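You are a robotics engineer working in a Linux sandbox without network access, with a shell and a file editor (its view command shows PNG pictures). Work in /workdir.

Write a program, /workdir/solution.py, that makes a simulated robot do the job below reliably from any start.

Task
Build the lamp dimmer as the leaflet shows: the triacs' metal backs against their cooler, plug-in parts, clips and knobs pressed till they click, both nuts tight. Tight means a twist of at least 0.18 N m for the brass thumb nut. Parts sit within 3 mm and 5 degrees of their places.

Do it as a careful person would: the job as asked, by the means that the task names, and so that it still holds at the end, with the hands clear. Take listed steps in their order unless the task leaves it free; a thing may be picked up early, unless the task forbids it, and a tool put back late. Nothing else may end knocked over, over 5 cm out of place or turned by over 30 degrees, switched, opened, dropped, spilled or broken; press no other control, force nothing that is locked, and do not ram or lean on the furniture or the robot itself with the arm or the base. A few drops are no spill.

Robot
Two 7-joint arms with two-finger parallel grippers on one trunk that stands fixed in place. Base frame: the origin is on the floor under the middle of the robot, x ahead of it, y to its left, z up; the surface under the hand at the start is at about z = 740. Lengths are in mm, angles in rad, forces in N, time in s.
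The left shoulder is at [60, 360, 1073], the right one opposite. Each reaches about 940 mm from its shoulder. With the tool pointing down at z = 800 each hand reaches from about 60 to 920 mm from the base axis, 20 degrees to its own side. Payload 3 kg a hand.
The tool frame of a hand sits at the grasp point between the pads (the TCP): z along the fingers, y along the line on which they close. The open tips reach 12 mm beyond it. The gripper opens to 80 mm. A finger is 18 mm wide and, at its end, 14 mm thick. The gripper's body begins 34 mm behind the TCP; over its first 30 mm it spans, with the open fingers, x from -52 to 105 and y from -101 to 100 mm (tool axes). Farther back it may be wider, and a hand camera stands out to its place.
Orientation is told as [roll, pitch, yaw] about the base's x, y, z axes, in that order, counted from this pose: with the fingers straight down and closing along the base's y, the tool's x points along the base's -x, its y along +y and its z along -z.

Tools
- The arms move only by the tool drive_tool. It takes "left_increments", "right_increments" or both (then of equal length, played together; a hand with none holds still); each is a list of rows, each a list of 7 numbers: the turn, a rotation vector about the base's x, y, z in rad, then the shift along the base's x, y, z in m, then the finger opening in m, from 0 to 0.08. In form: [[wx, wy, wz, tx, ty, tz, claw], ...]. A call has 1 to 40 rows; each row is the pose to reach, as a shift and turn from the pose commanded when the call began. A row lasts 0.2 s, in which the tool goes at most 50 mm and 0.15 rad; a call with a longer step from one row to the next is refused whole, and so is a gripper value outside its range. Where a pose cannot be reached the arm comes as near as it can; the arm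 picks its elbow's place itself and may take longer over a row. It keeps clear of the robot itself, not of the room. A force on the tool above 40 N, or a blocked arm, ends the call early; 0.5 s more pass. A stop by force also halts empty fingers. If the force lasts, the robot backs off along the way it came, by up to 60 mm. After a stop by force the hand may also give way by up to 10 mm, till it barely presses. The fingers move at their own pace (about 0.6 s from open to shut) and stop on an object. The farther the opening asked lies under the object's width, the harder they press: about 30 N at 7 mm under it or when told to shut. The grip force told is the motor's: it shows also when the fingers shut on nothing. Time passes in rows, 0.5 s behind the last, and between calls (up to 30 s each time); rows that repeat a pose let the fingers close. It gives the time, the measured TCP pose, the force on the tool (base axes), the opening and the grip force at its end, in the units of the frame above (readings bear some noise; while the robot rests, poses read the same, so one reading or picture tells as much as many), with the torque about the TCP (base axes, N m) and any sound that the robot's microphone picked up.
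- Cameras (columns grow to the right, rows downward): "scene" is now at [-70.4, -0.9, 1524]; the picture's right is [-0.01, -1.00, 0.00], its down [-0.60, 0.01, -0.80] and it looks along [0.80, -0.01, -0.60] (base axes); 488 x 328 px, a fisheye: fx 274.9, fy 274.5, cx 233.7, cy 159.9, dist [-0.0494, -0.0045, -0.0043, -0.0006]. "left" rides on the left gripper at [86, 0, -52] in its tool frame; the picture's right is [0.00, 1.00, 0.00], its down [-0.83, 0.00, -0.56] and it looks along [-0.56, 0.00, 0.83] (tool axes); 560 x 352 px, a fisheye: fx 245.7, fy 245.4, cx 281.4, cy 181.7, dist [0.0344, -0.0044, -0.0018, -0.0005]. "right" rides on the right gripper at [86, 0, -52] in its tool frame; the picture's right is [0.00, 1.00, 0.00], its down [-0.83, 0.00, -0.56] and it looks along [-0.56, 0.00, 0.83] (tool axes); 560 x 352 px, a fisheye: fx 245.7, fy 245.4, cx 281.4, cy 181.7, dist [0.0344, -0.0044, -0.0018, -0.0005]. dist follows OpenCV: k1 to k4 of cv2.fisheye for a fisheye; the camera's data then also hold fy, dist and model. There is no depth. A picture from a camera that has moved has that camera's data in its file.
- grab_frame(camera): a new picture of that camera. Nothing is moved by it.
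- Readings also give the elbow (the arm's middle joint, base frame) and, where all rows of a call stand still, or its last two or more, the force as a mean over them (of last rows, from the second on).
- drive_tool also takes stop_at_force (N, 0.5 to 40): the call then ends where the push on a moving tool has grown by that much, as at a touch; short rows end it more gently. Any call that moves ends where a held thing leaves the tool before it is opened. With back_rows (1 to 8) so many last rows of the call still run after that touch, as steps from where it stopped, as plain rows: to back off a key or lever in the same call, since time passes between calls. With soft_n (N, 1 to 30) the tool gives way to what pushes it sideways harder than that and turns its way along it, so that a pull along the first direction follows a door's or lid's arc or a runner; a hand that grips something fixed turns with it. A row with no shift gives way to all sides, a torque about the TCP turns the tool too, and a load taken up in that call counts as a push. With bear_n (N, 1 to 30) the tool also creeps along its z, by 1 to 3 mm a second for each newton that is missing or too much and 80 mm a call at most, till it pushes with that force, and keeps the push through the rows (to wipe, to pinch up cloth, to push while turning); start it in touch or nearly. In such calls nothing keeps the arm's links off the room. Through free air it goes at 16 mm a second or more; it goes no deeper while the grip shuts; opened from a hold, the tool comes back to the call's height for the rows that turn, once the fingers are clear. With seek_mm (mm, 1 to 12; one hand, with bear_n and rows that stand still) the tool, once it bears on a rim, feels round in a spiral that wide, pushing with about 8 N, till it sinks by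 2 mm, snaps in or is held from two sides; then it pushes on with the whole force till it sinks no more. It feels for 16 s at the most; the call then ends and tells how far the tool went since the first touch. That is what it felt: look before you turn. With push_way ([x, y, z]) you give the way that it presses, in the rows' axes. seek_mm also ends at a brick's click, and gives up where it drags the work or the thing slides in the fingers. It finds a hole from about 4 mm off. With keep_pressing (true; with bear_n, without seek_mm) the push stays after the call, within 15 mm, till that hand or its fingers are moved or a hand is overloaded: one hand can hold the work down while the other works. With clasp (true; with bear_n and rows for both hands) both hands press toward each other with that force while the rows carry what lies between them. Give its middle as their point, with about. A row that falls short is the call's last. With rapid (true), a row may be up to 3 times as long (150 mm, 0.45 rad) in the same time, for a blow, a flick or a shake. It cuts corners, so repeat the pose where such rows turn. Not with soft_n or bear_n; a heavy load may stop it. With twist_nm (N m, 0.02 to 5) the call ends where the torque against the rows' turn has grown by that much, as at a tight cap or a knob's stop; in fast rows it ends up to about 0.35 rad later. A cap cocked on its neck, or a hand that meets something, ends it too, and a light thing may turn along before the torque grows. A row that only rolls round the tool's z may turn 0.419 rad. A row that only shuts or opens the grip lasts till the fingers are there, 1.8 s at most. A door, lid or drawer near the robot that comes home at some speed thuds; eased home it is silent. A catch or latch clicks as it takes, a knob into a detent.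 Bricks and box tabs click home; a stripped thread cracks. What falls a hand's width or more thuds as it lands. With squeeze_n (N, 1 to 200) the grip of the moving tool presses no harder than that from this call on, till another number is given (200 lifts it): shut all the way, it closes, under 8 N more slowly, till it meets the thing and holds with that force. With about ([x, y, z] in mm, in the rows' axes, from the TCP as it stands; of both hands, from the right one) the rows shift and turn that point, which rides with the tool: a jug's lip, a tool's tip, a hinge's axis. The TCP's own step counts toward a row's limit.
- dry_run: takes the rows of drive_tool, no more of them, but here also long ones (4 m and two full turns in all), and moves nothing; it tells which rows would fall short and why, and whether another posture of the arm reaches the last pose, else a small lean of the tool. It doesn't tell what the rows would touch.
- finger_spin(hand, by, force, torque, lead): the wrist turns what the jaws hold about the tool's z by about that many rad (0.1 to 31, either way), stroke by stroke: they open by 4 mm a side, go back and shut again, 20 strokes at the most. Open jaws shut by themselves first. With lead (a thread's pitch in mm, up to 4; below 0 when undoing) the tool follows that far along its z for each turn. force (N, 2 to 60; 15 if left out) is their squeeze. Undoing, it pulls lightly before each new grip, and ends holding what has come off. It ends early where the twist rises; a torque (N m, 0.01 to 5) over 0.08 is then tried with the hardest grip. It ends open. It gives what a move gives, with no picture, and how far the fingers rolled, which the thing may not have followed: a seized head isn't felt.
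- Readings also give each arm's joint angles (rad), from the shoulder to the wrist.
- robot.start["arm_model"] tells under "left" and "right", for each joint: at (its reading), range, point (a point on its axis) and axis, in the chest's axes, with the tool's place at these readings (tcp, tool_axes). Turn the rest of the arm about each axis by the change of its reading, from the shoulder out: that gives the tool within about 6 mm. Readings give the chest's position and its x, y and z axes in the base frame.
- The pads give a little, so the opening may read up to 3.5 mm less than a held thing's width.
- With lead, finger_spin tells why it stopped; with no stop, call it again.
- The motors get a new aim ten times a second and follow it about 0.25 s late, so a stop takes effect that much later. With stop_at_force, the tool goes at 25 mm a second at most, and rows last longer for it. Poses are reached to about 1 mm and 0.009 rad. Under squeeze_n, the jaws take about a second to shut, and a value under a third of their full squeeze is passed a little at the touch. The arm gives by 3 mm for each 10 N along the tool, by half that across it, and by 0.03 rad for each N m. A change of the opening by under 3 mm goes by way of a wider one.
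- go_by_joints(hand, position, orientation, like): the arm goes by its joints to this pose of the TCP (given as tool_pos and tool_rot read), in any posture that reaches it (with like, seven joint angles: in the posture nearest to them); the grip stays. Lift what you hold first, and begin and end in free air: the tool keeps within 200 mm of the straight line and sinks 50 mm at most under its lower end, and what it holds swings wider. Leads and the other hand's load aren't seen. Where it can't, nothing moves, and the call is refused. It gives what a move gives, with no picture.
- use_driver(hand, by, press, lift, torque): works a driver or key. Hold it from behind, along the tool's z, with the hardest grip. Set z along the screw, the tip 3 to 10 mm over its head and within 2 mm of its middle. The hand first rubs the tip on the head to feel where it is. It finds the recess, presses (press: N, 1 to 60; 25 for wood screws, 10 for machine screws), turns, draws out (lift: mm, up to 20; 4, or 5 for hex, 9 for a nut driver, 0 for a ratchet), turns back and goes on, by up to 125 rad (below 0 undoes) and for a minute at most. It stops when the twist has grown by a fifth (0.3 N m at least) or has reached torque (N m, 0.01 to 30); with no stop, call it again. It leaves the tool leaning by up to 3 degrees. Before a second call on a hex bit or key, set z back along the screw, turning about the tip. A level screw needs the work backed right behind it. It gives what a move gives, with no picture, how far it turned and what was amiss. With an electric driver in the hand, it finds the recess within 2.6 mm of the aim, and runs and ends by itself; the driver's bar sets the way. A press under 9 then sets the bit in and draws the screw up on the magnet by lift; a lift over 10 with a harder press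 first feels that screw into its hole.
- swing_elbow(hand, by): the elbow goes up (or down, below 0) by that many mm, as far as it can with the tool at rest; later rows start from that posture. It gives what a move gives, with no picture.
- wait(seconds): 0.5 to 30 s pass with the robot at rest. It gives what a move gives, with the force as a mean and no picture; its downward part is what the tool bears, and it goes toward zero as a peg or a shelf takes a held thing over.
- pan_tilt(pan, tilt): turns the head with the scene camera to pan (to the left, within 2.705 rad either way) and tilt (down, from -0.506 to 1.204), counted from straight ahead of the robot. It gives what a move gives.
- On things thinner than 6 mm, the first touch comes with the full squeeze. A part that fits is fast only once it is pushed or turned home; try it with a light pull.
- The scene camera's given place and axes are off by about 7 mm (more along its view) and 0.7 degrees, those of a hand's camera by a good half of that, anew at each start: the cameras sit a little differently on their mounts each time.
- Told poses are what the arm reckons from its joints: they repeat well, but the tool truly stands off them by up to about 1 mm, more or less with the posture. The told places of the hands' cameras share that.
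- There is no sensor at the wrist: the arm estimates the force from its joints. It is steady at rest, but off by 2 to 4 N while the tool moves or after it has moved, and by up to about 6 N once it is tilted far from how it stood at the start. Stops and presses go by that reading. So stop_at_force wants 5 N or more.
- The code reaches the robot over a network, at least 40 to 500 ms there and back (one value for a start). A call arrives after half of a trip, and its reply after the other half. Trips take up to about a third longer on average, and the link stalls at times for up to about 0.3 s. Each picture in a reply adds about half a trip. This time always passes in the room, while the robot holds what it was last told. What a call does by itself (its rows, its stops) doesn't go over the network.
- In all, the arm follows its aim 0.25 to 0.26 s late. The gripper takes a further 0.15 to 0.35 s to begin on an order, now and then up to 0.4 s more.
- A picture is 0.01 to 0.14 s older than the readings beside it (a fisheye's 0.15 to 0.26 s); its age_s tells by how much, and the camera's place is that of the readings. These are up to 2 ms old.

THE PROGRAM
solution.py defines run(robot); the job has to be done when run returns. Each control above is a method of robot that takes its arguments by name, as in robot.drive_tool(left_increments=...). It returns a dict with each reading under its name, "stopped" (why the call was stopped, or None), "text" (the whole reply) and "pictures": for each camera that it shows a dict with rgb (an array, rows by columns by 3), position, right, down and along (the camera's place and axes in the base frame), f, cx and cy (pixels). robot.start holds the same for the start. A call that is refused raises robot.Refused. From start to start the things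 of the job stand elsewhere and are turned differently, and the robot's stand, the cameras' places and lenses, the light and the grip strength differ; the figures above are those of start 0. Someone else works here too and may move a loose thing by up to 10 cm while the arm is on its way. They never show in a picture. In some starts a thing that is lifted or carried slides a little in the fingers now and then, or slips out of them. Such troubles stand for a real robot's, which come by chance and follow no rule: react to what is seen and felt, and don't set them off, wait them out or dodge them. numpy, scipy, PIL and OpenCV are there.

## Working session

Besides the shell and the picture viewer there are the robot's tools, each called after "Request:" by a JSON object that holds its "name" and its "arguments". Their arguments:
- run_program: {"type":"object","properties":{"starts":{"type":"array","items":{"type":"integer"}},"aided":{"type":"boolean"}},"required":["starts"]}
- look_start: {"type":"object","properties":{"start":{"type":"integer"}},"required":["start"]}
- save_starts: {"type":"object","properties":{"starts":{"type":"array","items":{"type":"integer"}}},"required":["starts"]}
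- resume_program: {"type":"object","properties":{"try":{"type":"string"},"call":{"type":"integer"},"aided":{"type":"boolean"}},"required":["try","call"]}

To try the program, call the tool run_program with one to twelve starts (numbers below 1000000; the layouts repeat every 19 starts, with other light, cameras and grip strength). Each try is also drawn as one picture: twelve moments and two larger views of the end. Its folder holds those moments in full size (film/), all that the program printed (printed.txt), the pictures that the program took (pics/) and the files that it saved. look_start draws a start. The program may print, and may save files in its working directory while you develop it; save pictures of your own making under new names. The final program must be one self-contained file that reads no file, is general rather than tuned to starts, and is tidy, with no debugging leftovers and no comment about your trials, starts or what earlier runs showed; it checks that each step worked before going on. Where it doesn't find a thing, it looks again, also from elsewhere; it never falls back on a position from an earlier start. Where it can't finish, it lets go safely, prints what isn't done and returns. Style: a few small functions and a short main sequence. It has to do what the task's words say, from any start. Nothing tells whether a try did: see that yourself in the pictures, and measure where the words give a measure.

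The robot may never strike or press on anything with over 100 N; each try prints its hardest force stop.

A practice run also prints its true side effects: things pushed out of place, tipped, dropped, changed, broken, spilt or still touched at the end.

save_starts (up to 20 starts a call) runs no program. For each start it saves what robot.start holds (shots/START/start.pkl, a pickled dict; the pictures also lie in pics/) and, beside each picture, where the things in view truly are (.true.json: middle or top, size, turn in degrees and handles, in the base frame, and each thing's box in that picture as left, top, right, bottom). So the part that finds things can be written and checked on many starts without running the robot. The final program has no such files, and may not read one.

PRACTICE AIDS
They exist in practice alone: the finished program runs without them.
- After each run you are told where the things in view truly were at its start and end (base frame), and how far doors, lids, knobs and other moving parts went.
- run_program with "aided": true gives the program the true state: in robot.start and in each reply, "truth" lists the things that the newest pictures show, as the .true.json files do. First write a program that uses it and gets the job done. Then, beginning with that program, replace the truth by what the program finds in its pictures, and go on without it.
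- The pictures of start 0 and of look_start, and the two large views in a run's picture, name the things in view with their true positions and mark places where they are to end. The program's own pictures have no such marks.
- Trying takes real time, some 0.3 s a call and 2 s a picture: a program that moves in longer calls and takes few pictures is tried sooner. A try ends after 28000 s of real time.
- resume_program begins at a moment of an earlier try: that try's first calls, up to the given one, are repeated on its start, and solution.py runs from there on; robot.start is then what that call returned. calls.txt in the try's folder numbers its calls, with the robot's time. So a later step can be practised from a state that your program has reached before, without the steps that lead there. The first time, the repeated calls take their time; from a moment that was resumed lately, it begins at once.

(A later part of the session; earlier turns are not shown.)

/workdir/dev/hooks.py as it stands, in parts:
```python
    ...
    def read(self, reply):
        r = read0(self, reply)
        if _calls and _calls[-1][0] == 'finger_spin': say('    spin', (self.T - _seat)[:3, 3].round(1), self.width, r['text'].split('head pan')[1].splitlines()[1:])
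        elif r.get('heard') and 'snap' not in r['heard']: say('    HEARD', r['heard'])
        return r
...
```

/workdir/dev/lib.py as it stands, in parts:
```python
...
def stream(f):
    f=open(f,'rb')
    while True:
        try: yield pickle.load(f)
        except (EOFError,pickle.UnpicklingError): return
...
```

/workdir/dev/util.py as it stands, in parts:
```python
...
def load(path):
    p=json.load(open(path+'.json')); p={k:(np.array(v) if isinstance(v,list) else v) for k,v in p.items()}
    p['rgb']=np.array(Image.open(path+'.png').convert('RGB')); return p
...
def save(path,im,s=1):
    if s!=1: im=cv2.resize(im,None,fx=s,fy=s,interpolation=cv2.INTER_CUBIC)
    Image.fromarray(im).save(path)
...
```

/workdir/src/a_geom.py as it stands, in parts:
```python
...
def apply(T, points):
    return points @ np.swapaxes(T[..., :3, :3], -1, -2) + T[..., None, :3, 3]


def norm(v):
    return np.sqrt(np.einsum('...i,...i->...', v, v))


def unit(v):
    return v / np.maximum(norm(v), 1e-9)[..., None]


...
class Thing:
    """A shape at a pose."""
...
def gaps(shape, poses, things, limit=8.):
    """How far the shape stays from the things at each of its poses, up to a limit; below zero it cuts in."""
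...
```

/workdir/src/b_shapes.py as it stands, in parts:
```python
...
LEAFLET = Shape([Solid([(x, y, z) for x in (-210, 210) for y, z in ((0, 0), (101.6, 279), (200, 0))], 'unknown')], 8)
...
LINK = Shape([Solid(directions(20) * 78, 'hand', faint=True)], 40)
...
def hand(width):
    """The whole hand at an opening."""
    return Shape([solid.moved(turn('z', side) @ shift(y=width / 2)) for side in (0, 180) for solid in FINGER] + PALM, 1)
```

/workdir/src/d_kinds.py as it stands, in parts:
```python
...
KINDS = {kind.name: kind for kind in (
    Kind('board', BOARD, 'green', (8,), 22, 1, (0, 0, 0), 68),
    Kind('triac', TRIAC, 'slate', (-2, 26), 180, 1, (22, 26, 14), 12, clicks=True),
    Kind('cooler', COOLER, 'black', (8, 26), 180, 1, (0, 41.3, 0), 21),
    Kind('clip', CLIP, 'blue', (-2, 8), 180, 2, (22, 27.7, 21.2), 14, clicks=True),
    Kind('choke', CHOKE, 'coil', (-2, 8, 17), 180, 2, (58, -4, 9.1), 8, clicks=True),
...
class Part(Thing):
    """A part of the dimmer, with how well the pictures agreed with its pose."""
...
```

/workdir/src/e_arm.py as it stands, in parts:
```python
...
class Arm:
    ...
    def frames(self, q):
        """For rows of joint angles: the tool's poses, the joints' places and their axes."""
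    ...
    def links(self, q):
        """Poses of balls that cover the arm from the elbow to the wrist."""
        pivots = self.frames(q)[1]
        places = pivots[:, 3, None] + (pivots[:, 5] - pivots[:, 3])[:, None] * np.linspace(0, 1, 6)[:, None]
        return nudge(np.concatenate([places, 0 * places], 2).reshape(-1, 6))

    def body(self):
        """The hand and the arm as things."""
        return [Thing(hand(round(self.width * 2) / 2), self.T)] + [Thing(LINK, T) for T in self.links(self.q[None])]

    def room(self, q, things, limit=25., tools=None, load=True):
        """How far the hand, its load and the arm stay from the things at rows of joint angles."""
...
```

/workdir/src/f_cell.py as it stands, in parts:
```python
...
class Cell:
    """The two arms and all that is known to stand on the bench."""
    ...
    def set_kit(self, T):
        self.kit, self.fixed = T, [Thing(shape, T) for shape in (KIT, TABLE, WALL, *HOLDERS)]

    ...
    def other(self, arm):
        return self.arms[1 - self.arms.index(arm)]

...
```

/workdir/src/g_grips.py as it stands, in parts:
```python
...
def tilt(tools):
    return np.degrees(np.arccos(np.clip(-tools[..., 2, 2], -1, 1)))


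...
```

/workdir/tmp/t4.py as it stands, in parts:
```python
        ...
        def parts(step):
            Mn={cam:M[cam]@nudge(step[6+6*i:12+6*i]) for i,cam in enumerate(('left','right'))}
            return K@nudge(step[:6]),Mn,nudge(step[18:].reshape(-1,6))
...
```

```bash
cd /workdir; f() { grep -vE "grasp .* moved|misfit" runs/013_start$1/log.txt | cut -c1-210; }; echo == 0; f 0 | grep -v -E "push|seat_part" | head -60; echo == 3; f 3 | head -40 | tail -32
```

```text
== 0
[32] SURVEY boar(262,121) cool(272,-41) cove(-307,137) capa(-91,-107) chok(-340,-146) chok(81,105) nut(272,-138) nut(389,-130) knob(-244,-83) capa(-291,-139) knob(-159,-51) fuse(-364,-100) clip(127,-79) clip(19
[32] BOARD [0. 0. 0.]
[37]    1 study board 2.1/0.70 [38114] true [-0.3, -0.5, -0.2] tilt 0/0
[37]   plan 2.0+2.4 right w10/19 tilt 10 [ -2. -11.  15.] place tilt 10 [ -2. -11.  15.]
[47]   grasp w 9.8 of 10 F [-1.  1.  1.] g 30
[48] TROUBLE the board was not carried on: stopped in row 6 (right hand): the held thing left the tool; the commanded pose is now the measured one
[48]   -- clear_hands
[83] SURVEY boar(263,128) cool(272,-41) cove(-308,137) chok(-340,-146) capa(-91,-107) capa(-291,-138) nut(389,-130) nut(273,-138) chok(81,105) knob(-244,-83) knob(-159,-51) fuse(-364,-100) clip(127,-79) clip(19
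[89]    4 study board 2.0/0.70 [38600] true [0.2, -0.3, 0.9] tilt 10/10
[89]   plan 2.3+2.5 right w10/19 tilt 10 [  2. -11.  15.] place tilt 10 [  2. -11.  15.]
[101]   grasp w 9.8 of 10 F [-1.  1.  3.] g 30
[103] TROUBLE the right arm was stopped: stopped (right hand): the held thing left the tool; the commanded pose is now the measured one
[103]   -- clear_hands
[138] SURVEY boar(40,63) cool(272,-41) cove(-307,138) chok(-340,-146) capa(-91,-107) nut(389,-130) capa(-291,-138) nut(273,-138) knob(-244,-83) knob(-159,-51) fuse(-364,-100) clip(127,-79) clip(198,-32) tria(20
[143]    7 study board 2.2/0.67 [39524] true [0.4, -0.7, 0.2] tilt 4/4
[143]   plan 2.3+2.5 right w10/19 tilt 11 [ -2. -11.  15.] place tilt 10 [ -2. -11.  15.]
[154]   grasp w 9.8 of 10 F [-2.  2.  2.] g 31
[157]    10 in_hand board 1.0/0.67 moved 0.6 mm 0.2 deg true [-0.6, -1.2, 0.3] tilt 0/0
[162]    11 in_hand board 1.0/0.62 moved 0.5 mm 0.2 deg true [-0.0, -1.0, 0.5] tilt 0/0
[167]    12 in_hand board 1.2/0.63 moved 0.5 mm 0.0 deg true [0.7, -0.5, -0.2] tilt 0/0
[175] TRIAC [-22.  26.  14.]
[183]    14 study triac 2.5/0.62 [486, 473] true [-0.1, -0.6, -1.8] tilt 0/1
[186]    15 study triac 2.8/0.78 [609, 402] true [-0.0, -0.6, -0.1] tilt 0/0
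[186]   plan 1.6+1.8 right w5/14 tilt 10 [ 1.  0. 18.] place tilt 10 [ 1.  0. 18.]
[196]   grasp w 4.2 of 5 F [-0.  2.  1.] g 30
[200]    18 in_hand triac 3.9/0.77 moved 1.0 mm 0.8 deg true [0.2, -0.9, -0.1] tilt 0/1
[205]    19 in_hand triac 3.1/0.70 moved 1.3 mm 1.0 deg true [-0.1, -0.1, 0.3] tilt 1/1
[209]    20 in_hand triac 2.8/0.69 moved 0.5 mm 0.4 deg true [-0.6, -0.4, 0.6] tilt 1/1
[218] TRIAC [22. 26. 14.]
[224]    22 study triac 3.6/0.79 [442, 390, 328] true [-0.1, -0.4, -0.3] tilt 0/0
[227]    23 study triac 2.6/0.73 [512, 408] true [-0.1, -0.7, -0.3] tilt 0/0
[230]    24 study triac 2.7/0.76 [608, 494] true [-0.1, -0.6, -0.2] tilt 0/0
[233]    25 study triac 2.8/0.76 [652, 557] true [0.1, -0.7, -0.2] tilt 0/0
[233]   plan 1.6+1.7 left w5/14 tilt 10 [-1.  0. 18.] place tilt 10 [-1.  0. 18.]
[244]   grasp w 4.2 of 5 F [1. 0. 2.] g 30
[248]    28 in_hand triac 3.2/0.74 moved 0.3 mm 2.3 deg true [-0.5, 0.5, 0.3] tilt 0/2
[253]    29 in_hand triac 1.9/0.63 moved 0.4 mm 1.3 deg true [1.0, -0.4, 0.5] tilt 1/1
[258]    30 in_hand triac 2.4/0.64 moved 0.6 mm 1.7 deg true [0.6, -0.4, 0.3] tilt 1/1
[263]    31 in_hand triac 2.2/0.67 moved 0.4 mm 0.8 deg true [0.8, -0.3, 0.2] tilt 3/0
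[272] COOLER [ 0.  41.3  0. ]
[277]    33 study coole 2.7/0.55 [6522] true [-0.5, -1.1, 0.2] tilt 90/90
[277]   plan 3.8+1.9 right w8/17 tilt 20 [42.  7.  1.] -> left w24 place tilt 0 [-0.  0. 27.]
[287]   grasp w 7.5 of 8 F [-1.  2.  1.] g 31
[288]   -- hand_over
[293]    36 in_hand coole 2.2/0.59 moved 0.7 mm 0.5 deg true [0.3, -0.7, 0.2] tilt 60/60
[302]   grasp w 24.2 of 24 F [-2. -1. -0.] g 30
[306] TROUBLE the left arm cannot go there: it found no way there; nothing moved
[306]   -- clear_hands
[309]   -- put_down
[310] TROUBLE the left arm cannot go there: it found no way there; nothing moved
[310] GIVING UP the left arm cannot go there: it found no way there; nothing moved
[310]   -- clear_hands
[313]   -- put_down
[314] TROUBLE the left arm cannot go there: it found no way there; nothing moved
== 3
[66]     push 7 N went 72.0 of 74.8 off [0.6 0.2 0.7] F [-2. -0.  5.] w 8.7  
[70]    7 seat_part board 2.2/0.62 moved 0.6 mm 0.4 deg true [0.7, 0.4, -0.1] tilt 0/0
[70] TRIAC [-22.  26.  14.]
[79]    8 study triac 2.3/0.59 [451, 410] true [0.4, 0.2, -2.1] tilt 0/1
[82]    9 study triac 2.6/0.68 [589, 376] true [0.0, -0.6, -0.1] tilt 0/1
[82]   plan 1.4+1.8 right w5/14 tilt 11 [ 1.  0. 18.] place tilt 10 [ 1.  0. 18.]
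[92]   grasp w 4.1 of 5 F [ 1. -0. -1.] g 35
[96]    12 in_hand triac 4.1/0.74 moved 0.6 mm 1.4 deg true [0.5, -0.8, 1.3] tilt 1/1
[101]    13 in_hand triac 2.4/0.61 moved 1.1 mm 0.3 deg true [0.9, 0.2, -0.1] tilt 0/0
[106]    14 in_hand triac 2.1/0.56 moved 0.4 mm 1.9 deg true [-0.3, 0.4, 0.3] tilt 0/0
[110]     push 7 N went 12.5 of 19.4 off [0.1 0.3 4.9] F [ 2.  1. -2.] w 4.1 stop 
[111]     push 15 N went 4.8 of 8.9 off [0.4 0.6 0.1] F [ 0. -2.  7.] w 4.1  snap
[115]    15 seat_part triac 2.8/0.77 moved 0.6 mm 0.5 deg true [0.5, -0.1, 0.5] tilt 1/0
[115] TRIAC [22. 26. 14.]
[122]    16 study triac 2.3/0.68 [514, 407, 310] true [-1.2, -1.0, -0.5] tilt 0/5
[125]    17 study triac 2.2/0.66 [427, 322] true [-0.1, -0.3, -0.3] tilt 0/0
[128]    18 study triac 2.5/0.68 [555, 455] true [0.0, -0.4, -0.1] tilt 0/1
[131]    19 study triac 2.6/0.70 [578, 505] true [0.0, -0.4, 0.0] tilt 0/1
[131]   plan 1.8+1.8 left w5/14 tilt 10 [-1.  0. 18.] place tilt 10 [-1.  0. 18.]
[142]   grasp w 4.1 of 5 F [0. 3. 2.] g 38
[146]    22 in_hand triac 3.1/0.70 moved 0.8 mm 5.8 deg true [0.3, 0.2, 0.7] tilt 1/6
[150] TROUBLE the right arm cannot go there: it found no way there; nothing moved
[150]   -- clear_hands
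[154]   -- put_down
[157]     push 6 N went 12.8 of 33.0 off [ 88.6 -37.5 -23.8] F [0. 0. 3.] w 4.1 stop 
[165]    23 study triac 1.6/0.38 [574, 436, 429] true [0.4, 7.3, -1.9] tilt 90/86
[165]   NO PLAN
[165]   -- drag
[170]     push 5 N went 13.7 of 16.0  F [ 1. -2.  1.] w 0.0 stop 
[171]     bear {'bear_n': 7, 'push_way': [0, 0, -1], 'pace': 5}  [ 1. -4.  5.] []
[176]    24 study triac 2.6/0.26 [1002, 898] true [-5.3, 11.9, -3.7] tilt 90/94
[178]    25 study triac 2.3/0.32 [870, 780] true [-3.9, 9.3, 0.3] tilt 90/84
```

```bash
cd /workdir; export OMP_NUM_THREADS=1 OPENBLAS_NUM_THREADS=1; cat >> dev/lib.py <<'E'
class FakeRobot:
    class Refused(Exception): pass
    def __init__(s,start): s.start=start
def light(d):
    """the record without pictures"""
    f=d+'/light.pkl'
    if not os.path.exists(f):
        L=stream(d+'/record.bin'); start=next(L); out=[]
        for name,kw,r in L:
            if not isinstance(r,str): r.pop('pictures',None)
            out.append((name,kw,r))
        pickle.dump((start,out),open(f,'wb'))
    return pickle.load(open(f,'rb'))
E
cat > /tmp/t3.py <<'E'
exec(open('/workdir/dev/lib.py').read())
rows=[]
for s in (0,3,7,9,12,16):
    start,L=light('runs/013_start%d'%s); cell=Cell(FakeRobot(start)); prev=start
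    for n,(name,kw,r) in enumerate(L,1):
        if name=='go_by_joints':
            for a in cell.arms: a.read(prev)
            arm=cell.arms[kw['hand']=='right']; o=cell.other(arm); q=np.array(kw['like'])
            path=np.linspace(arm.q,q,25); tools=arm.frames(path)[0]; P=tools[:,:3,3]
            d=unit(P[-1]-P[0]); dev=norm((P-P[0])-((P-P[0])@d)[:,None]*d).max(); sink=min(P[0,2],P[-1,2])-P[:,2].min()
            g=arm.room(path,o.body(),150,load=False)
            lim=np.minimum(q-arm.limits[:,0],arm.limits[:,1]-q).min()
            ok=not isinstance(r,str)
            dq=np.abs(np.array(r[kw['hand']+'_joint angles'])-q).max() if ok else 0
            rows.append((ok,s,n,arm.sign,dev,sink,g[0],g.min(),g[-1],norm(P[-1]-o.T[:3,3]),np.abs(q-arm.q).max(),lim,dq,(r['time']-prev['time']) if ok else 0))
            if not ok: print(s,n,arm.side,'dev %d sink %d gap %d %d %d tcp %d dq %.1f lim %.2f'%rows[-1][4:12],'tilt %d>%d'%(tilt(tools[0]),tilt(tools[-1])),arm.q.round(1),q.round(1))
        if not isinstance(r,str): prev=r
R=np.array(rows,float); ok=R[R[:,0]>0]
print(len(ok)); 
for k,nm in enumerate('dev sink g0 gmin g1 tcp dq lim qerr time'.split(),4): print(nm,np.percentile(ok[:,k],[0,1,5,25,50,75,95,99,100]))
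print(ok[np.argsort(ok[:,8])[:25],1:])
print(cell.arms[0].limits.T)
E
python3 /tmp/t3.py | cut -c1-220
```

```text
Traceback (most recent call last):
  File "/tmp/t3.py", line 7, in <module>
    for a in cell.arms: a.read(prev)
                        ~~~~~~^^^^^^
  File "/workdir/src/e_arm.py", line 26, in read
    self.reply, self.q, self.width = reply, value('joint angles'), float(value('width'))
                                            ~~~~~^^^^^^^^^^^^^^^^
  File "/workdir/src/e_arm.py", line 25, in value
    return np.array(reply[f'{self.side}_{name}'], float)
                    ~~~~~^^^^^^^^^^^^^^^^^^^^^^^
KeyError: 'left_joint angles'
```

```bash
cd /workdir; export OMP_NUM_THREADS=1 OPENBLAS_NUM_THREADS=1; sed -i "s/if not isinstance(r,str): prev=r/if not isinstance(r,str) and 'left_joint angles' in r: prev=r/" /tmp/t3.py; python3 /tmp/t3.py | cut -c1-220
```

```text
0 306 left dev 64 sink 0 gap 150 150 150 tcp 494 dq 2.7 lim 0.85 tilt 60>0 [0.4 0.4 0.1 2.2 2.  0.7 1.6] [ 0.5  0.9  0.   1.1 -0.   1.1 -1.1]
0 310 left dev 79 sink 27 gap 150 150 150 tcp 574 dq 4.5 lim 0.33 tilt 60>60 [0.4 0.4 0.1 2.2 2.  0.7 1.6] [ 0.4  0.3  0.   2.4 -2.5  0.7  0.7]
0 314 left dev 79 sink 30 gap 150 150 150 tcp 502 dq 4.2 lim 0.65 tilt 60>60 [0.4 0.4 0.1 2.2 2.  0.7 1.6] [ 0.5  0.4  0.   2.3 -2.2  0.7  0.5]
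3 150 right dev 13 sink 0 gap 49 17 23 tcp 149 dq 1.1 lim 0.69 tilt 34>34 [ 0.9 -0.2  0.   2.7  0.9  0.1 -1. ] [ 0.9  0.3  0.   2.3  2.   0.1 -2.2]
3 396 right dev 88 sink 0 gap 150 26 26 tcp 135 dq 2.0 lim 0.70 tilt 0>34 [ 0.  -0.5 -0.   2.7 -0.   1.   0. ] [ 0.8  0.3  0.   2.2  1.8  0.1 -2. ]
3 812 right dev 115 sink 0 gap 150 -27 -27 tcp 97 dq 1.0 lim 1.33 tilt 0>11 [ 0.  -0.5  0.   2.7  0.   1.   0. ] [ 1.   0.4  0.   1.6  0.1  0.9 -0.4]
3 821 right dev 115 sink 0 gap 150 -27 -27 tcp 99 dq 1.0 lim 1.33 tilt 0>11 [ 0.  -0.5  0.   2.7  0.   1.   0. ] [ 1.   0.4  0.   1.6  0.1  0.9 -0.4]
3 831 right dev 228 sink 0 gap 150 -44 -44 tcp 202 dq 2.1 lim 0.69 tilt 0>11 [ 0.  -1.   0.   2.8  0.   1.3  0. ] [ 1.1  1.   0.   1.1  0.1  0.8 -0.4]
7 528 right dev 10 sink 0 gap 33 24 147 tcp 348 dq 2.0 lim 0.98 tilt 15>39 [ 0.8  1.   0.   1.  -0.3  1.2 -0.9] [0.5 0.6 0.  1.6 0.7 1.2 1.1]
7 618 left dev 23 sink 6 gap 150 150 150 tcp 462 dq 3.9 lim 0.90 tilt 8>69 [-0.1  0.5 -0.   1.8  0.2  0.9  1.5] [ 0.2  0.4  0.   2.1  1.5  1.1 -2.4]
7 706 left dev 35 sink 5 gap 150 150 150 tcp 466 dq 4.7 lim 0.42 tilt 8>77 [-0.2  0.3  0.1  2.3  0.1  0.6 -3.2] [0.3 0.4 0.  2.3 2.4 1.  1.6]
7 735 left dev 55 sink 15 gap 127 127 150 tcp 458 dq 2.9 lim 0.90 tilt 9>69 [ 0.6  0.5  0.   1.9 -0.1  0.6  0.5] [ 0.2  0.3  0.   2.1  1.5  1.1 -2.4]
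7 849 right dev 47 sink 0 gap 150 37 37 tcp 293 dq 1.4 lim 0.53 tilt 0>34 [ 0.  -0.5  0.   2.7  0.   1.   0. ] [ 0.5 -0.1  0.   2.5 -0.9  0.4  1.4]
7 883 left dev 48 sink 10 gap 150 150 150 tcp 467 dq 1.4 lim 0.93 tilt 29>29 [ 0.3  1.  -0.   0.9 -0.5  1.3 -1.2] [0.4 0.4 0.  2.1 0.9 0.6 0. ]
7 980 right dev 18 sink 4 gap 150 136 136 tcp 392 dq 1.6 lim 0.20 tilt 78>10 [0.4 0.4 0.1 2.1 2.1 0.9 1.6] [ 0.9  0.9 -0.5  1.2  0.6  1.1  1.9]
9 547 right dev 11 sink 0 gap 27 27 32 tcp 249 dq 1.1 lim 0.12 tilt 34>35 [ 1.2  0.4 -0.3  2.5  1.3 -0.4 -0.4] [ 0.8 -0.   0.1  2.3  2.2 -0.5 -1.5]
12 306 right dev 37 sink 8 gap 150 150 150 tcp 410 dq 3.6 lim 1.02 tilt 14>59 [ 0.3  0.6 -0.   1.9 -0.4  0.5  1.2] [ 0.4  0.5  0.   2.   1.6  0.9 -2.4]
12 332 right dev 38 sink 9 gap 150 150 150 tcp 410 dq 3.7 lim 1.02 tilt 15>59 [ 0.3  0.6 -0.   1.9 -0.4  0.6  1.3] [ 0.4  0.5  0.   2.   1.6  0.9 -2.4]
12 645 right dev 8 sink 0 gap 32 24 24 tcp 205 dq 0.7 lim 0.14 tilt 34>34 [ 1.   0.4 -0.2  2.3  1.6 -0.4 -0.9] [ 1.1  0.3 -0.3  2.1  2.3 -0.4 -1.6]
12 851 left dev 59 sink 0 gap 150 150 150 tcp 471 dq 2.4 lim 0.38 tilt 37>20 [ 0.4  0.4  0.   2.1 -1.6  0.  -0.7] [0.5 0.8 0.  1.6 0.5 0.7 1.7]
12 965 left dev 145 sink 0 gap 150 -22 -22 tcp 253 dq 1.5 lim 0.76 tilt 0>10 [ 0.  -0.5 -0.   2.7  0.   1.   0. ] [ 0.9  1.   0.   1.3 -0.2  0.8 -0.4]
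16 433 left dev 2 sink 0 gap 94 26 26 tcp 184 dq 0.5 lim 0.17 tilt 31>35 [ 1.3  0.1 -0.2  2.6  1.9 -0.5 -0.9] [ 1.4  0.5 -0.4  2.1  2.2 -0.4 -1.2]
16 530 right dev 25 sink 0 gap 105 101 150 tcp 413 dq 4.1 lim 0.60 tilt 18>41 [ 0.6  0.4  0.1  2.3 -0.7  0.2  1. ] [ 0.7  0.2  0.   2.4  1.9  0.3 -3. ]
16 622 right dev 69 sink 0 gap 150 150 150 tcp 393 dq 2.1 lim 0.12 tilt 50>40 [-0.1  0.4  0.1  2.3  1.5  0.8  0.6] [ 1.1  0.  -0.2  2.2  2.2 -0.5 -1.5]
16 886 right dev 0 sink 0 gap 22 21 28 tcp 150 dq 0.5 lim 0.55 tilt 34>34 [ 0.6 -0.   0.1  2.6  1.5  0.2 -1.8] [ 0.7  0.2  0.   2.5  2.   0.2 -2.3]
16 967 right dev 64 sink 21 gap 150 150 150 tcp 423 dq 2.9 lim 0.66 tilt 10>69 [ 0.2  0.4 -0.   2.3 -0.2  0.3  0.6] [ 0.3  0.3  0.   2.4  1.7  1.1 -2.3]
1824
dev [  0.02   0.6    1.01   2.3   10.42  32.97  84.37 119.14 205.62]
sink [ 0.    0.    0.    0.    0.    0.    0.35 10.36 43.6 ]
g0 [-10.72  25.41  41.18 150.   150.   150.   150.   150.   150.  ]
gmin [-15.64  20.16  28.63 138.22 150.   150.   150.   150.   150.  ]
g1 [-15.64  26.11  39.67 150.   150.   150.   150.   150.   150.  ]
tcp [ 78.    85.58 191.78 443.57 538.78 693.85 793.17 849.89 921.87]
dq [0.09 0.11 0.13 0.43 0.83 1.38 2.52 3.25 5.11]
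lim [0.12 0.16 0.33 0.42 0.8  0.98 1.16 1.22 1.31]
qerr [0.   0.   0.   0.01 0.02 0.03 0.05 0.1  1.29]
time [ 1.    1.1   1.2   2.    2.7   3.4   5.3   8.93 20.2 ]
[[  12.    974.      1.    146.19    0.    150.    -15.64  -15.64  254.77    1.49    0.74    0.02    3.5 ]
 [   9.    739.      1.    141.64    0.    150.    -15.55  -15.55  241.48    1.45    0.78    0.02    3.3 ]
 [   3.    363.     -1.     88.09    0.    150.     18.92   18.92  242.42    1.07    0.98    0.01    2.9 ]
 [  12.   1202.     -1.     68.67    0.    150.     22.18   22.18  172.19    2.06    0.89    0.03    4.5 ]
 [  16.    885.     -1.     48.75    0.    148.36   18.2    22.3   185.15    1.83    0.45    0.06    3.7 ]
 [   9.    668.      1.      9.23    0.     87.98   23.34   23.34  192.46    0.48    0.22    0.03    1.7 ]
 [  16.    249.     -1.     43.37    0.    138.22   23.48   23.48  173.22    1.28    0.26    0.05    3.1 ]
 [  16.    187.      1.     63.85    0.    150.     20.85   23.62  184.56    1.82    0.95    0.      3.8 ]
 [   7.    396.      1.      3.32    0.     21.62   19.65   23.84  179.42    0.47    1.04    0.02    2.6 ]
 [   9.    330.     -1.     92.42    0.    150.     24.42   24.42  193.55    1.61    0.8     0.03    4.8 ]
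 [   3.    972.     -1.     59.62    0.    150.     24.5    24.56  178.41    1.72    0.49    0.1     3.7 ]
 [   3.    297.      1.      1.06    0.     36.25   24.41   24.72  251.04    0.12    1.17    0.04    1.2 ]
 [  12.    988.     -1.     97.08    0.    150.     24.87   24.87  188.27    1.84    0.65    0.06    4.6 ]
 [   3.    260.      1.     32.34    0.     82.29   21.86   25.13  223.78    1.62    0.2     0.02    3.6 ]
 [  12.    212.      1.     59.05    0.    150.     25.41   25.41  169.85    1.16    0.37    0.01    3.1 ]
 [  12.   1250.     -1.     36.4     0.    150.     25.69   25.69  175.1     1.63    0.76    0.03    3.8 ]
 [   7.    473.      1.     58.79    0.    150.     25.74   25.74  171.48    1.18    0.36    0.03    3.  ]
 [   7.    785.     -1.     51.98    0.    150.     25.92   25.92  168.17    1.22    0.31    0.04    2.9 ]
 [  12.    898.     -1.     70.09    0.    150.     22.84   25.95  157.23    1.95    0.79    0.02    4.2 ]
 [   9.    141.      1.     71.36    0.    150.     23.77   26.64  191.97    1.2     0.33    0.12    3.  ]
 [  12.    136.      1.     32.39    0.    150.     26.98   27.02  186.81    2.09    0.94    0.02    4.5 ]
 [   9.    753.     -1.     49.34    0.    150.     27.14   27.14  192.34    1.1     0.44    0.07    2.6 ]
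 [   3.    608.     -1.      7.23    0.     90.73   27.42   27.42  193.62    0.4     0.22    0.05    1.7 ]
 [   9.    967.      1.     54.7     0.    150.     27.51   27.51  194.04    1.1     0.43    0.01    2.6 ]
 [  16.    327.      1.     50.68    0.    150.     26.24   27.74  168.83    1.21    0.32    0.02    2.8 ]]
[[-2.86 -1.73 -2.86  0.1  -2.86 -0.58 -3.65]
 [ 2.86  1.73  2.86  3.04  2.86  3.12  2.08]]
```

```bash
cd /workdir; export OMP_NUM_THREADS=1 OPENBLAS_NUM_THREADS=1; cat >> dev/lib.py <<'E'
def load_state(start,f):
    S=pickle.load(open(f,'rb')); cell=Cell(FakeRobot(start)); cell.set_kit(S['kit']); cell.leaflet=[Thing(LEAFLET,S['leaflet'])]
    for name,T,b in S['parts']:
        p=Part(KINDS[name],T); p.built_in=b; cell.parts.append(p)
    for a,(m,w,q,T,aim,width,op) in zip(cell.arms,S['arms']): a.mount,a.white,a.q,a.T,a.aim,a.width,a.opening=m,w,q,T,aim,width,op
    cell.call=S['call']; return cell
E
cat > /tmp/t3.py <<'E'
exec(open('/workdir/dev/lib.py').read())
rows=[]
for s in (0,3,7,9,12,16):
    d='runs/013_start%d'%s; start,L=light(d); prev=start
    cells=[load_state(start,f) for f in sorted(glob.glob(d+'/state_*.pkl'))]
    for n,(name,kw,r) in enumerate(L,1):
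        if name=='go_by_joints' and n>cells[0].call and (s!=12 or n<1000):
            cell=[c for c in cells if c.call<n][-1]
            for a in cell.arms: a.read(prev)
            arm=cell.arms[kw['hand']=='right']; o=cell.other(arm); q=np.array(kw['like'])
            path=np.linspace(arm.q,q,15); tools=arm.frames(path)[0]
            th=cell.fixed+cell.leaflet+cell.built
            g=gaps(hand(round(arm.width)),tools,th,99); gl=gaps(LINK,arm.links(path),th,99).reshape(15,-1).min(1)
            low=apply(tools,hand(round(arm.width)).corners)[...,2].min(1)-748
            wrist=arm.frames(path)[1][:,5,2]-748
            go=arm.room(path,o.body(),99,load=False)
            lim=np.minimum(q-arm.limits[:,0],arm.limits[:,1]-q).min()
            ok=not isinstance(r,str)
            rows.append((ok,s,n,arm.squeeze>5,g[0],g.min(),g[-1],gl.min(),low[0],low.min(),low[-1],wrist.min(),go.min(),lim,np.abs(q-arm.q).max(),tilt(tools).max(),tools[0,2,3]-748,tools[-1,2,3]-748,(r['time']-prev['time']) if ok else 0))
        if not isinstance(r,str) and 'left_joint angles' in r: prev=r
R=np.array(rows,float); ok=R[R[:,0]>0]; np.set_printoptions(precision=1)
print('s n held g0 gmin g1 link low0 lowmin low1 wrist other lim dq tilt z0 z1 time')
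for r in R[R[:,0]==0]: print(' '.join('%4d'%x for x in r[1:13]),'%.2f %.1f %d %d %d'%tuple(r[13:18]))
print('ok, large tilt or slow')
for r in ok[(ok[:,15]>58)&(ok[:,14]>2.2)|(ok[:,18]>9)]: print(' '.join('%4d'%x for x in r[1:13]),'%.2f %.1f %d %d %d %.0f'%tuple(r[13:19]))
print(np.percentile(ok[:,4:13],[0,1,5,25],axis=0))
E
python3 /tmp/t3.py | cut -c1-220
```

```text
s n held g0 gmin g1 link low0 lowmin low1 wrist other lim dq tilt z0 z1 time
   0  306    1   44   33   67   99   81   81  161  310   99 0.85 2.7 60 146 173
   0  310    1   44   26   44   99   81   31   35  274   99 0.33 4.5 60 146 99
   0  314    1   44   26   44   99   81   31   35  270   99 0.65 4.2 60 146 99
   3  150    0   99   32   32   99  241  102  102  321   20 0.69 1.1 35 262 122
   3  396    0   93   24   24   99  269  106  106  316   26 0.70 2.0 38 281 127
   3  812    0   94   94   99   99  269  269  281  481  -27 1.33 1.0 11 281 295
   3  821    0   94   94   99   99  269  269  284  483  -27 1.33 1.0 11 281 297
   3  831    0   90   53   53   89  329   65   65  265  -44 0.69 2.1 11 341 79
   7  528    1   51   36   99   99   78   78  201  305   25 0.98 2.0 39 92 214
   7  618    1   99   46   57   99  148  116  122  338   99 0.90 3.9 69 162 204
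   7  706    1   63   29   38   99   73   42   51  271   99 0.42 4.7 77 87 144
   7  735    1   57   28   59   99  148  125  135  349   99 0.90 2.9 69 161 217
   7  849    0   94   94   99   99  269  252  252  432   37 0.53 1.4 34 281 272
   7  883    1   85   31   60   99  149  132  133  346   99 0.93 1.4 29 163 155
   7  980    1   50   26   59   99  124  124  153  329   99 0.20 1.6 78 214 166
   9  547    0   99   99   99   99  106  106  238  251   27 0.12 1.1 35 127 260
  12  306    1   51   17   37   99   78   64   72  283   99 1.02 3.6 59 91 139
  12  332    1   54   17   37   99   78   65   72  290   99 1.02 3.7 59 93 139
  12  645    0   99   99   99   99  110  110  180  268   24 0.14 0.7 36 131 200
  12  851    1   65   10   10   99  135   86   86  290   99 0.38 2.4 37 158 99
  12  965    0   99   49   49   99  269   53   53  266  -22 0.76 1.5 10 281 71
  16  433    0   99   78   78   99  162  111  111  284   26 0.17 0.5 35 179 132
  16  530    1   42   26   57   99   78   78  119  273   99 0.60 4.1 41 91 149
  16  622    1   51   51   99   99   77   77  261  277   99 0.12 2.1 50 90 294
  16  886    0   80   53   53   99  167   97   97  321   21 0.55 0.5 34 188 118
  16  967    1   45   16   21   99   79   45   63  283   99 0.66 2.9 69 92 144
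ok, large tilt or slow
   0   33    0   61   47   94   99  148  122  122  342   99 0.72 0.6 7 161 134 18
   0   84    0   64   64   99   99  151  151  168  377   99 0.81 0.6 7 164 181 15
   0  139    0   64   23   23   99  151  107  107  317   99 0.72 0.5 24 164 120 14
   0  290    1   64   32   61   99   81   56   70  286   99 0.77 2.6 60 94 116 5
   3   33    0   61   38   38   99  148  100  100  332   99 0.91 0.5 24 161 113 19
   3  425    1   97   37   37   99  146   96  115  307   69 0.69 2.5 59 159 138 5
   3  506    0   58   58   99   99  153  153  223  381   99 1.31 0.1 7 166 236 9
   3  523    1   45   31   37   99   78   61  115  271   99 0.69 3.4 59 91 138 7
   3  771    1   32   25   56   99  126  126  150  338   99 0.93 2.5 75 213 163 6
   3  777    0   93   93   99   92  409  260  260  473   25 0.12 2.5 62 421 281 4
   7   33    0   60   60   94   99  147  147  269  374   99 0.35 1.6 8 160 282 20
   7   65    0   58   58   94   99  145  145  269  372   99 0.35 1.8 8 158 282 18
   7   97    0   63   63   94   99  145  145  269  372   99 0.35 1.6 8 157 282 18
   7  129    0   57   47   89   99  143  109  109  326   99 0.70 1.0 7 156 122 16
   7  213    0   50   39   45   99  145  131  131  357   99 1.14 0.8 8 157 143 15
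   7  330    1   43   34   76   99  118  118  170  310   99 0.95 2.7 84 211 182 7
   7  556    1   61   27   27   99  148   57   79  243   99 1.04 2.2 79 161 133 5
   7  646    0   93   48   48   99  270   63   63  268   58 1.00 2.6 79 282 158 4
   7  780    1   57   42   61   99  129  129  156  341   99 1.19 2.8 74 215 168 6
   7  844    1   54   41   61   99  127  127  156  335   99 1.19 2.7 76 213 168 7
   9   33    0   60   47   99   99  148  115  115  338   99 0.91 0.4 8 161 127 17
   9  194    1   67   29   43   99  144  103  103  322   99 0.95 2.7 67 218 115 7
   9  380    0   50   50   99   99  146  146  269  373   99 0.35 1.2 7 159 282 10
   9  414    0   49   49   99   99   63   63  269  281   49 0.35 2.7 74 152 282 4
   9  458    1   60   29   29   99   69   48   49  254   99 0.48 2.3 82 83 146 5
   9  662    0   80   80   99   99  116  116  269  346   39 0.35 3.0 59 179 282 5
   9  663    1   47   10   10   99   80   80   81  307   99 0.98 2.5 59 146 94 6
  12   33    0   61   37   57   99  148   90   90  309   99 0.89 0.3 24 161 104 18
  12  359    1   86   21   27   99  147   45   79  245   99 1.04 2.4 79 160 133 6
  12  535    0   51   18   38   99  146   49   49  270   99 0.78 0.5 8 159 61 9
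  12  567    0   63   63   99   99   88   88  269  307   29 0.35 2.5 69 170 282 4
  12  754    0   99   63   63   99  269   87   87  306   30 0.91 2.5 69 282 169 5
  12  850    0   48   48   99   99   75   75  269  285   30 0.35 2.6 74 164 282 5
  16   33    0   60   32   49   99  147   99   99  320   99 1.05 0.3 24 160 112 18
  16   87    0   64   31   48   99  152   99   99  322   99 1.04 0.3 24 165 112 14
  16  244    1   45   41   67   99  122  122  162  330   99 1.09 2.4 79 212 174 7
  16  476    0   67   67   99   99  107  107  269  339   48 0.35 2.5 59 173 282 4
  16  573    0   88   88   99   99   84   84  269  313   30 0.35 2.4 70 167 282 4
  16  649    1   81   26   51   99  144   87   87  315   99 0.36 2.8 60 158 144 5
  16  664    0   82   82   99   99  121  121  269  347   41 0.35 3.2 60 179 282 5
  16  665    1   49   17   26   99   87   86   86  305   99 1.16 2.3 60 152 98 7
  16  880    0   46   46   99   99   71   71  269  289   29 0.35 2.8 74 160 282 5
  16  933    0   48   48   99   99   72   72  269  288   29 0.35 2.8 74 161 282 5
[[  8.7   3.7   3.7  19.8  14.7   9.2  13.9 204.8 -15.6]
 [ 15.5  10.1  10.1  93.7  28.7  24.7  28.4 227.7  19. ]
 [ 23.2  18.2  22.4  99.   36.4  32.8  36.4 244.   27.5]
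 [ 39.   26.2  38.2  99.   78.3  53.6  65.7 264.7  99. ]]
```

```bash
cd /workdir; for s in 3 7 12 16; do echo == $s; sed '/\] NUT/,$d' runs/013_start$s/log.txt | grep -B1 -E "TROUBLE|NO PLAN|-- drag|press_home|bear|HEARD" | grep -vE "^--|cannot go there" | cut -c1-170; done | head -150
```

```text
== 3
[146]    22 in_hand triac 3.1/0.70 moved 0.8 mm 5.8 deg true [0.3, 0.2, 0.7] tilt 1/6
[165]    23 study triac 1.6/0.38 [574, 436, 429] true [0.4, 7.3, -1.9] tilt 90/86
[165]   NO PLAN
[165]   -- drag
[170]     push 5 N went 13.7 of 16.0  F [ 1. -2.  1.] w 0.0 stop 
[171]     bear {'bear_n': 7, 'push_way': [0, 0, -1], 'pace': 5}  [ 1. -4.  5.] []
[181]    26 study triac 2.8/0.58 [971, 767, 688] true [-0.2, 0.3, -0.4] tilt 90/90
[181]   NO PLAN
[181]   -- drag
[185]     push 5 N went 11.5 of 16.0  F [1. 0. 1.] w 0.0 stop 
[186]     bear {'bear_n': 7, 'push_way': [0, 0, -1], 'pace': 5}  [-5.  2. 10.] []
[192]    27 study triac 3.7/0.70 [1394, 975] true [-0.4, 0.1, -0.6] tilt 90/92
[192]   NO PLAN
[192]   -- drag
[196]     push 5 N went 11.9 of 16.0  F [-0.  0.  2.] w 0.0 stop 
[197]     bear {'bear_n': 7, 'push_way': [0, 0, -1], 'pace': 5}  [-3.  3.  8.] []
[198] TROUBLE a triac could not be built in
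[268]    40 in_hand clip 0.7/0.43 moved 0.4 mm 0.7 deg true [1.4, -0.2, 0.1] tilt 1/0
[268] TROUBLE the clip does not sit in the fingers as it did
[393]    61 in_hand choke 2.7/0.64 moved 1.1 mm 3.3 deg true [0.1, 1.2, 0.6] tilt 0/3
[458]     push 15 N went 1.1 of 9.7 off [0.5 0.4 4.6] F [0. 2. 1.] w 24.3 stop 
[459]     bear {'bear_n': 12, 'seek_mm': 3, 'push_way': [0, 0, -1], 'rest': 4} off [-2.6 -1.2 -0.4] [1. 2. 2.] ['stops so far: 1, the hardest at 40 N', 'stopped in row 5 
[615]    92 in_hand fuse 0.5/0.40 moved 1.2 mm 0.3 deg true [0.1, 1.2, -0.0] tilt 3/0
[615] TROUBLE the fuse does not sit in the fingers as it did
[724]    109 in_hand capac 3.4/0.50 moved 0.7 mm 1.3 deg true [0.4, 0.7, -0.0] tilt 1/1
[726] TROUBLE no place to look from
[801]   plan 3.6+2.5 right w26/35 tilt 12 [-0.  7.  5.] -> left w10 place tilt 20 [ 1. -0. 24.]
[803] TROUBLE no clear way for the right arm
[809]   plan 3.5+2.4 right w26/35 tilt 11 [ 0. -7.  5.] -> left w10 place tilt 20 [-1.  0. 24.]
[818]   plan 3.4+2.3 right w26/35 tilt 12 [-0. 10.  4.] -> left w10 place tilt 10 [-2.  0. 20.]
[827]   plan 4.0+2.9 right w26/35 tilt 11 [  0. -12.   3.] -> left w10 place tilt 20 [ 2. -0. 26.]
[831]   -- clear_hands
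[834] TROUBLE a capacitor could not be built in
[872]     push 7 N went 75.4 of 90.5 off [ 0.2  0.4 13.1] F [ 0.  1. -1.] w 11.9 stop 
[873]     bear {'bear_n': 12, 'seek_mm': 3, 'push_way': [0, 0, -1], 'rest': 4} off [-2.4 -1.4 -1.1] [-2.  1. -0.] ['stops so far: 1, the hardest at 40 N', 'stopped in row
== 7
[291]     push 15 N went 1.8 of 15.8 off [ 0.6  0.7 10. ] F [0. 3. 3.] w 4.1 stop 
[292]     bear {'bear_n': 12, 'seek_mm': 3, 'push_way': [0, 0, -1], 'rest': 4} off [0.3 1.2 0.8] [-0.  0.  3.] ['heard: snap', 'stopped in row 5 (left hand): it sank and 
[346]     push 7 N went 6.1 of 28.5 off [ 0.   0.2 20.4] F [-0. -1.  1.] w 24.1 stop 
[347]     bear {'bear_n': 12, 'seek_mm': 3, 'push_way': [0, 0, -1], 'rest': 4} off [-1.8  1.4  0.9] [3. 2. 9.] []
[415]    49 in_hand clip 1.7/0.23 moved 0.7 mm 2.6 deg true [-0.6, -1.2, -0.4] tilt 1/1
[415] TROUBLE the clip does not sit in the fingers as it did
[443]    53 in_hand clip 1.3/0.29 moved 0.7 mm 1.9 deg true [-0.1, -0.8, 1.2] tilt 1/2
[443] TROUBLE the clip does not sit in the fingers as it did
[493]    61 study choke 2.9/0.56 [1858] true [0.2, -0.0, 0.2] tilt 93/96
[493]   NO PLAN
[526]   -- hand_over
[615]   -- hand_over
[683]     push 15 N went 1.0 of 11.4 off [0.7 0.1 6.4] F [ 0. -2.  0.] w 24.1 stop 
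[684]     bear {'bear_n': 12, 'seek_mm': 3, 'push_way': [0, 0, -1], 'rest': 4} off [ 0.1 -0.2  0.1] [-0.  0.  1.] ['heard: snap', 'stopped in row 5 (right hand): it sank 
[704]   -- hand_over
[732]   -- hand_over
[787]    105 in_hand fuse 1.1/0.31 moved 1.9 mm 0.3 deg true [-0.9, 1.2, 0.5] tilt 1/0
[787] TROUBLE the fuse does not sit in the fingers as it did
[846]    115 in_hand fuse 1.4/0.57 moved 0.5 mm 0.2 deg true [0.4, -0.8, -1.0] tilt 1/0
[856]     push 6 N went 10.9 of 33.0 off [-71.6 -99.2 -21.5] F [-1. -0.  2.] w 8.8 stop 
[859] TROUBLE a fuse could not be built in
[880]   -- hand_over
[930]    126 in_hand capac 3.1/0.57 moved 0.1 mm 1.6 deg true [0.1, 0.5, 0.1] tilt 1/2
[932] TROUBLE no place to look from
[975]   grasp w 9.5 of 10 F [ 3. -1. -0.] g 27
[983]   -- put_down
[983] TROUBLE no place to put the capacitor down
[986]   -- put_down
[986] TROUBLE no place to put the capacitor down
== 12
[270]    44 study choke 2.5/0.53 [1709] true [-0.3, -0.0, -0.0] tilt 70/70
[270]   NO PLAN
[304]   -- hand_over
[330]   -- hand_over
[392]     push 15 N went 0.6 of 11.1 off [0.8 0.6 6.5] F [-2. -2.  3.] w 24.1 stop 
[393]     bear {'bear_n': 12, 'seek_mm': 3, 'push_way': [0, 0, -1], 'rest': 4} off [-0.1  0.4  0.9] [ 2. -4.  3.] ['heard: snap', 'stopped in row 5 (left hand): it sank a
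[473]    76 in_hand fuse -0.1/0.61 moved 1.6 mm 1.8 deg true [-2.2, -0.4, -0.4] tilt 1/1
[473] TROUBLE the fuse does not sit in the fingers as it did
[490]    78 grasp fuse -3.7/0.03 moved 0.1 mm 0.0 deg true [73.2, -26.9, 1.1] tilt 90/87
[490] TROUBLE the fuse is not where it was
[574]    88 in_hand fuse 0.6/0.42 moved 2.1 mm 4.2 deg true [-0.4, -0.5, -0.7] tilt 3/4
[574] TROUBLE the fuse does not sit in the fingers as it did
[644] CAPACITOR [-21.  -11.    9.1]
[659]    101 study capac 3.3/0.55 [1874, 1749] true [-0.0, -0.4, -0.7] tilt 90/90
[659]   NO PLAN
[721]    112 in_hand capac 3.0/0.55 moved 0.5 mm 1.9 deg true [-0.4, 0.4, -2.3] tilt 1/2
[723] TROUBLE no place to look from
[797]    123 study capac 3.6/0.68 [2151, 1945] true [0.2, 0.2, 0.3] tilt 90/90
[797]   NO PLAN
[847]   grasp w 9.6 of 10 F [ 1. -0.  2.] g 30
[915]     push 15 N went 1.8 of 12.2 off [-0.1 -0.6  6.4] F [-3.  0.  3.] w 9.6 stop 
[916]     bear {'bear_n': 12, 'seek_mm': 3, 'push_way': [0, 0, -1], 'rest': 4} off [-1.3 -0.1  1.1] [-0. -3.  2.] ['heard: snap', 'stopped in row 5 (left hand): it sank a
== 16
[48]   grasp w 9.6 of 10 F [-0. -1.  0.] g 26
[51]     HEARD thud
[51] TROUBLE the right arm was stopped: stopped (right hand): the held thing left the tool; the commanded pose is now the measured one
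[202]   misfit [0.8 3.1 0.9]
[202]   -- press_home
[388]    56 study choke 3.1/0.53 [2043, 1102] true [0.1, 0.3, -0.2] tilt 97/97
[388]   NO PLAN
[388]   -- drag
[392]     push 5 N went 14.9 of 16.0  F [3. 1. 1.] w 0.0 stop 
[393]     bear {'bear_n': 7, 'push_way': [0, 0, -1], 'pace': 5}  [0. 3. 6.] []
[429]    63 in_hand choke 1.9/0.57 moved 1.9 mm 1.3 deg true [0.1, -2.6, -0.0] tilt 1/1
[528]   -- hand_over
[591]    87 in_hand fuse 0.4/0.57 moved 0.2 mm 0.5 deg true [1.1, -0.1, 0.2] tilt 1/0
[591] TROUBLE the fuse does not sit in the fingers as it did
[620]   grasp w 23.4 of 24 F [-2. -1.  1.] g 27
[725]    108 in_hand capac 3.5/0.62 moved 1.4 mm 1.8 deg true [-0.1, 0.3, -2.2] tilt 0/2
[727] TROUBLE no place to look from
[835]    125 in_hand capac 2.6/0.52 moved 0.7 mm 2.7 deg true [-0.2, -1.2, -1.0] tilt 1/1
[837] TROUBLE no place to look from
[882]    132 in_hand capac 2.2/0.47 moved 1.0 mm 2.1 deg true [-0.6, 0.0, 0.9] tilt 2/2
[935]    139 in_hand capac 2.4/0.52 moved 0.8 mm 2.1 deg true [0.8, -1.0, -0.4] tilt 0/2
[937] TROUBLE no place to look from
[965]   -- hand_over
[973]     push 6 N went 12.6 of 33.0 off [   5.4 -258.9  -25.8] F [-2. -0.  1.] w 25.7 stop 
[976] TROUBLE a capacitor could not be built in
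[1010]     push 7 N went 77.5 of 90.4 off [-0.1 -0.5 10.9] F [ 0.  2. -4.] w 11.9 stop 
[1011]     bear {'bear_n': 12, 'seek_mm': 3, 'push_way': [0, 0, -1], 'rest': 4} off [-2.9 -0.4 -0.7] [ 2.  0. -1.] ['stopped in row 5 (left hand): it sank and bears again
```

```bash
cd /workdir; export OMP_NUM_THREADS=1; python3 - <<'E'
from PIL import Image
import glob
L=[(3,23),(3,24),(3,26),(3,40),(3,92),(7,49),(7,53),(7,105),(12,76),(12,88),(16,87),(9,74),(16,63),(9,112),(9,115),(3,22)]
W=1700; x=y=0; out=Image.new('RGB',(W,3000))
for s,n in L:
    im=Image.open(glob.glob('runs/013_start%d/ov/%03d_*'%(s,n))[0])
    if x+im.width>W: x=0; y+=244
    out.paste(im,(x,y)); x+=im.width+4
out.crop((0,0,W,y+244)).save('/tmp/o.png')
E
grep -n -B3 -A3 "hardest at 40" runs/013_start3/log.txt | cut -c1-400 | head -12
```

```text
138-[453]    70 in_hand choke 2.0/0.38 moved 0.7 mm 0.8 deg true [-0.1, -1.5, 2.6] tilt 5/1
139-[457]     push 7 N went 7.5 of 15.2 off [1.  0.4 5.7] F [2. 1. 2.] w 24.3 stop 
140-[458]     push 15 N went 1.1 of 9.7 off [0.5 0.4 4.6] F [0. 2. 1.] w 24.3 stop 
141:[459]     bear {'bear_n': 12, 'seek_mm': 3, 'push_way': [0, 0, -1], 'rest': 4} off [-2.6 -1.2 -0.4] [1. 2. 2.] ['stops so far: 1, the hardest at 40 N', 'stopped in row 5 (left hand): it sank and bears again, or is held from two sides; the commanded pose is now the measured one']
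142-[460]     push 7 N went 0.0 of 1.6 off [-2.6 -1.3 -0.4] F [-1.  3.  6.] w 24.3  
143-[461]     push 28 N went 0.9 of 7.6 off [-1.8 -0.9 -1.3] F [-2.  4. 19.] w 24.3  snap
144-[465]    71 seat_part choke 2.4/0.51 moved 3.3 mm 1.6 deg true [-1.7, -0.0, 0.9] tilt 2/3
--
264-[863]    129 in_hand cover 1.9/0.44 moved 0.8 mm 0.5 deg true [1.3, 1.7, 1.5] tilt 1/1
265-[868]    130 in_hand cover 1.8/0.44 moved 0.4 mm 0.2 deg true [2.2, 2.4, 2.0] tilt 1/0
266-[872]     push 7 N went 75.4 of 90.5 off [ 0.2  0.4 13.1] F [ 0.  1. -1.] w 11.9 stop 
267:[873]     bear {'bear_n': 12, 'seek_mm': 3, 'push_way': [0, 0, -1], 'rest': 4} off [-2.4 -1.4 -1.1] [-2.  1. -0.] ['stops so far: 1, the hardest at 40 N', 'stopped in row 5 (left hand): it sank and bears again, or is held from two sides; the commanded pose is now the measured one']
```

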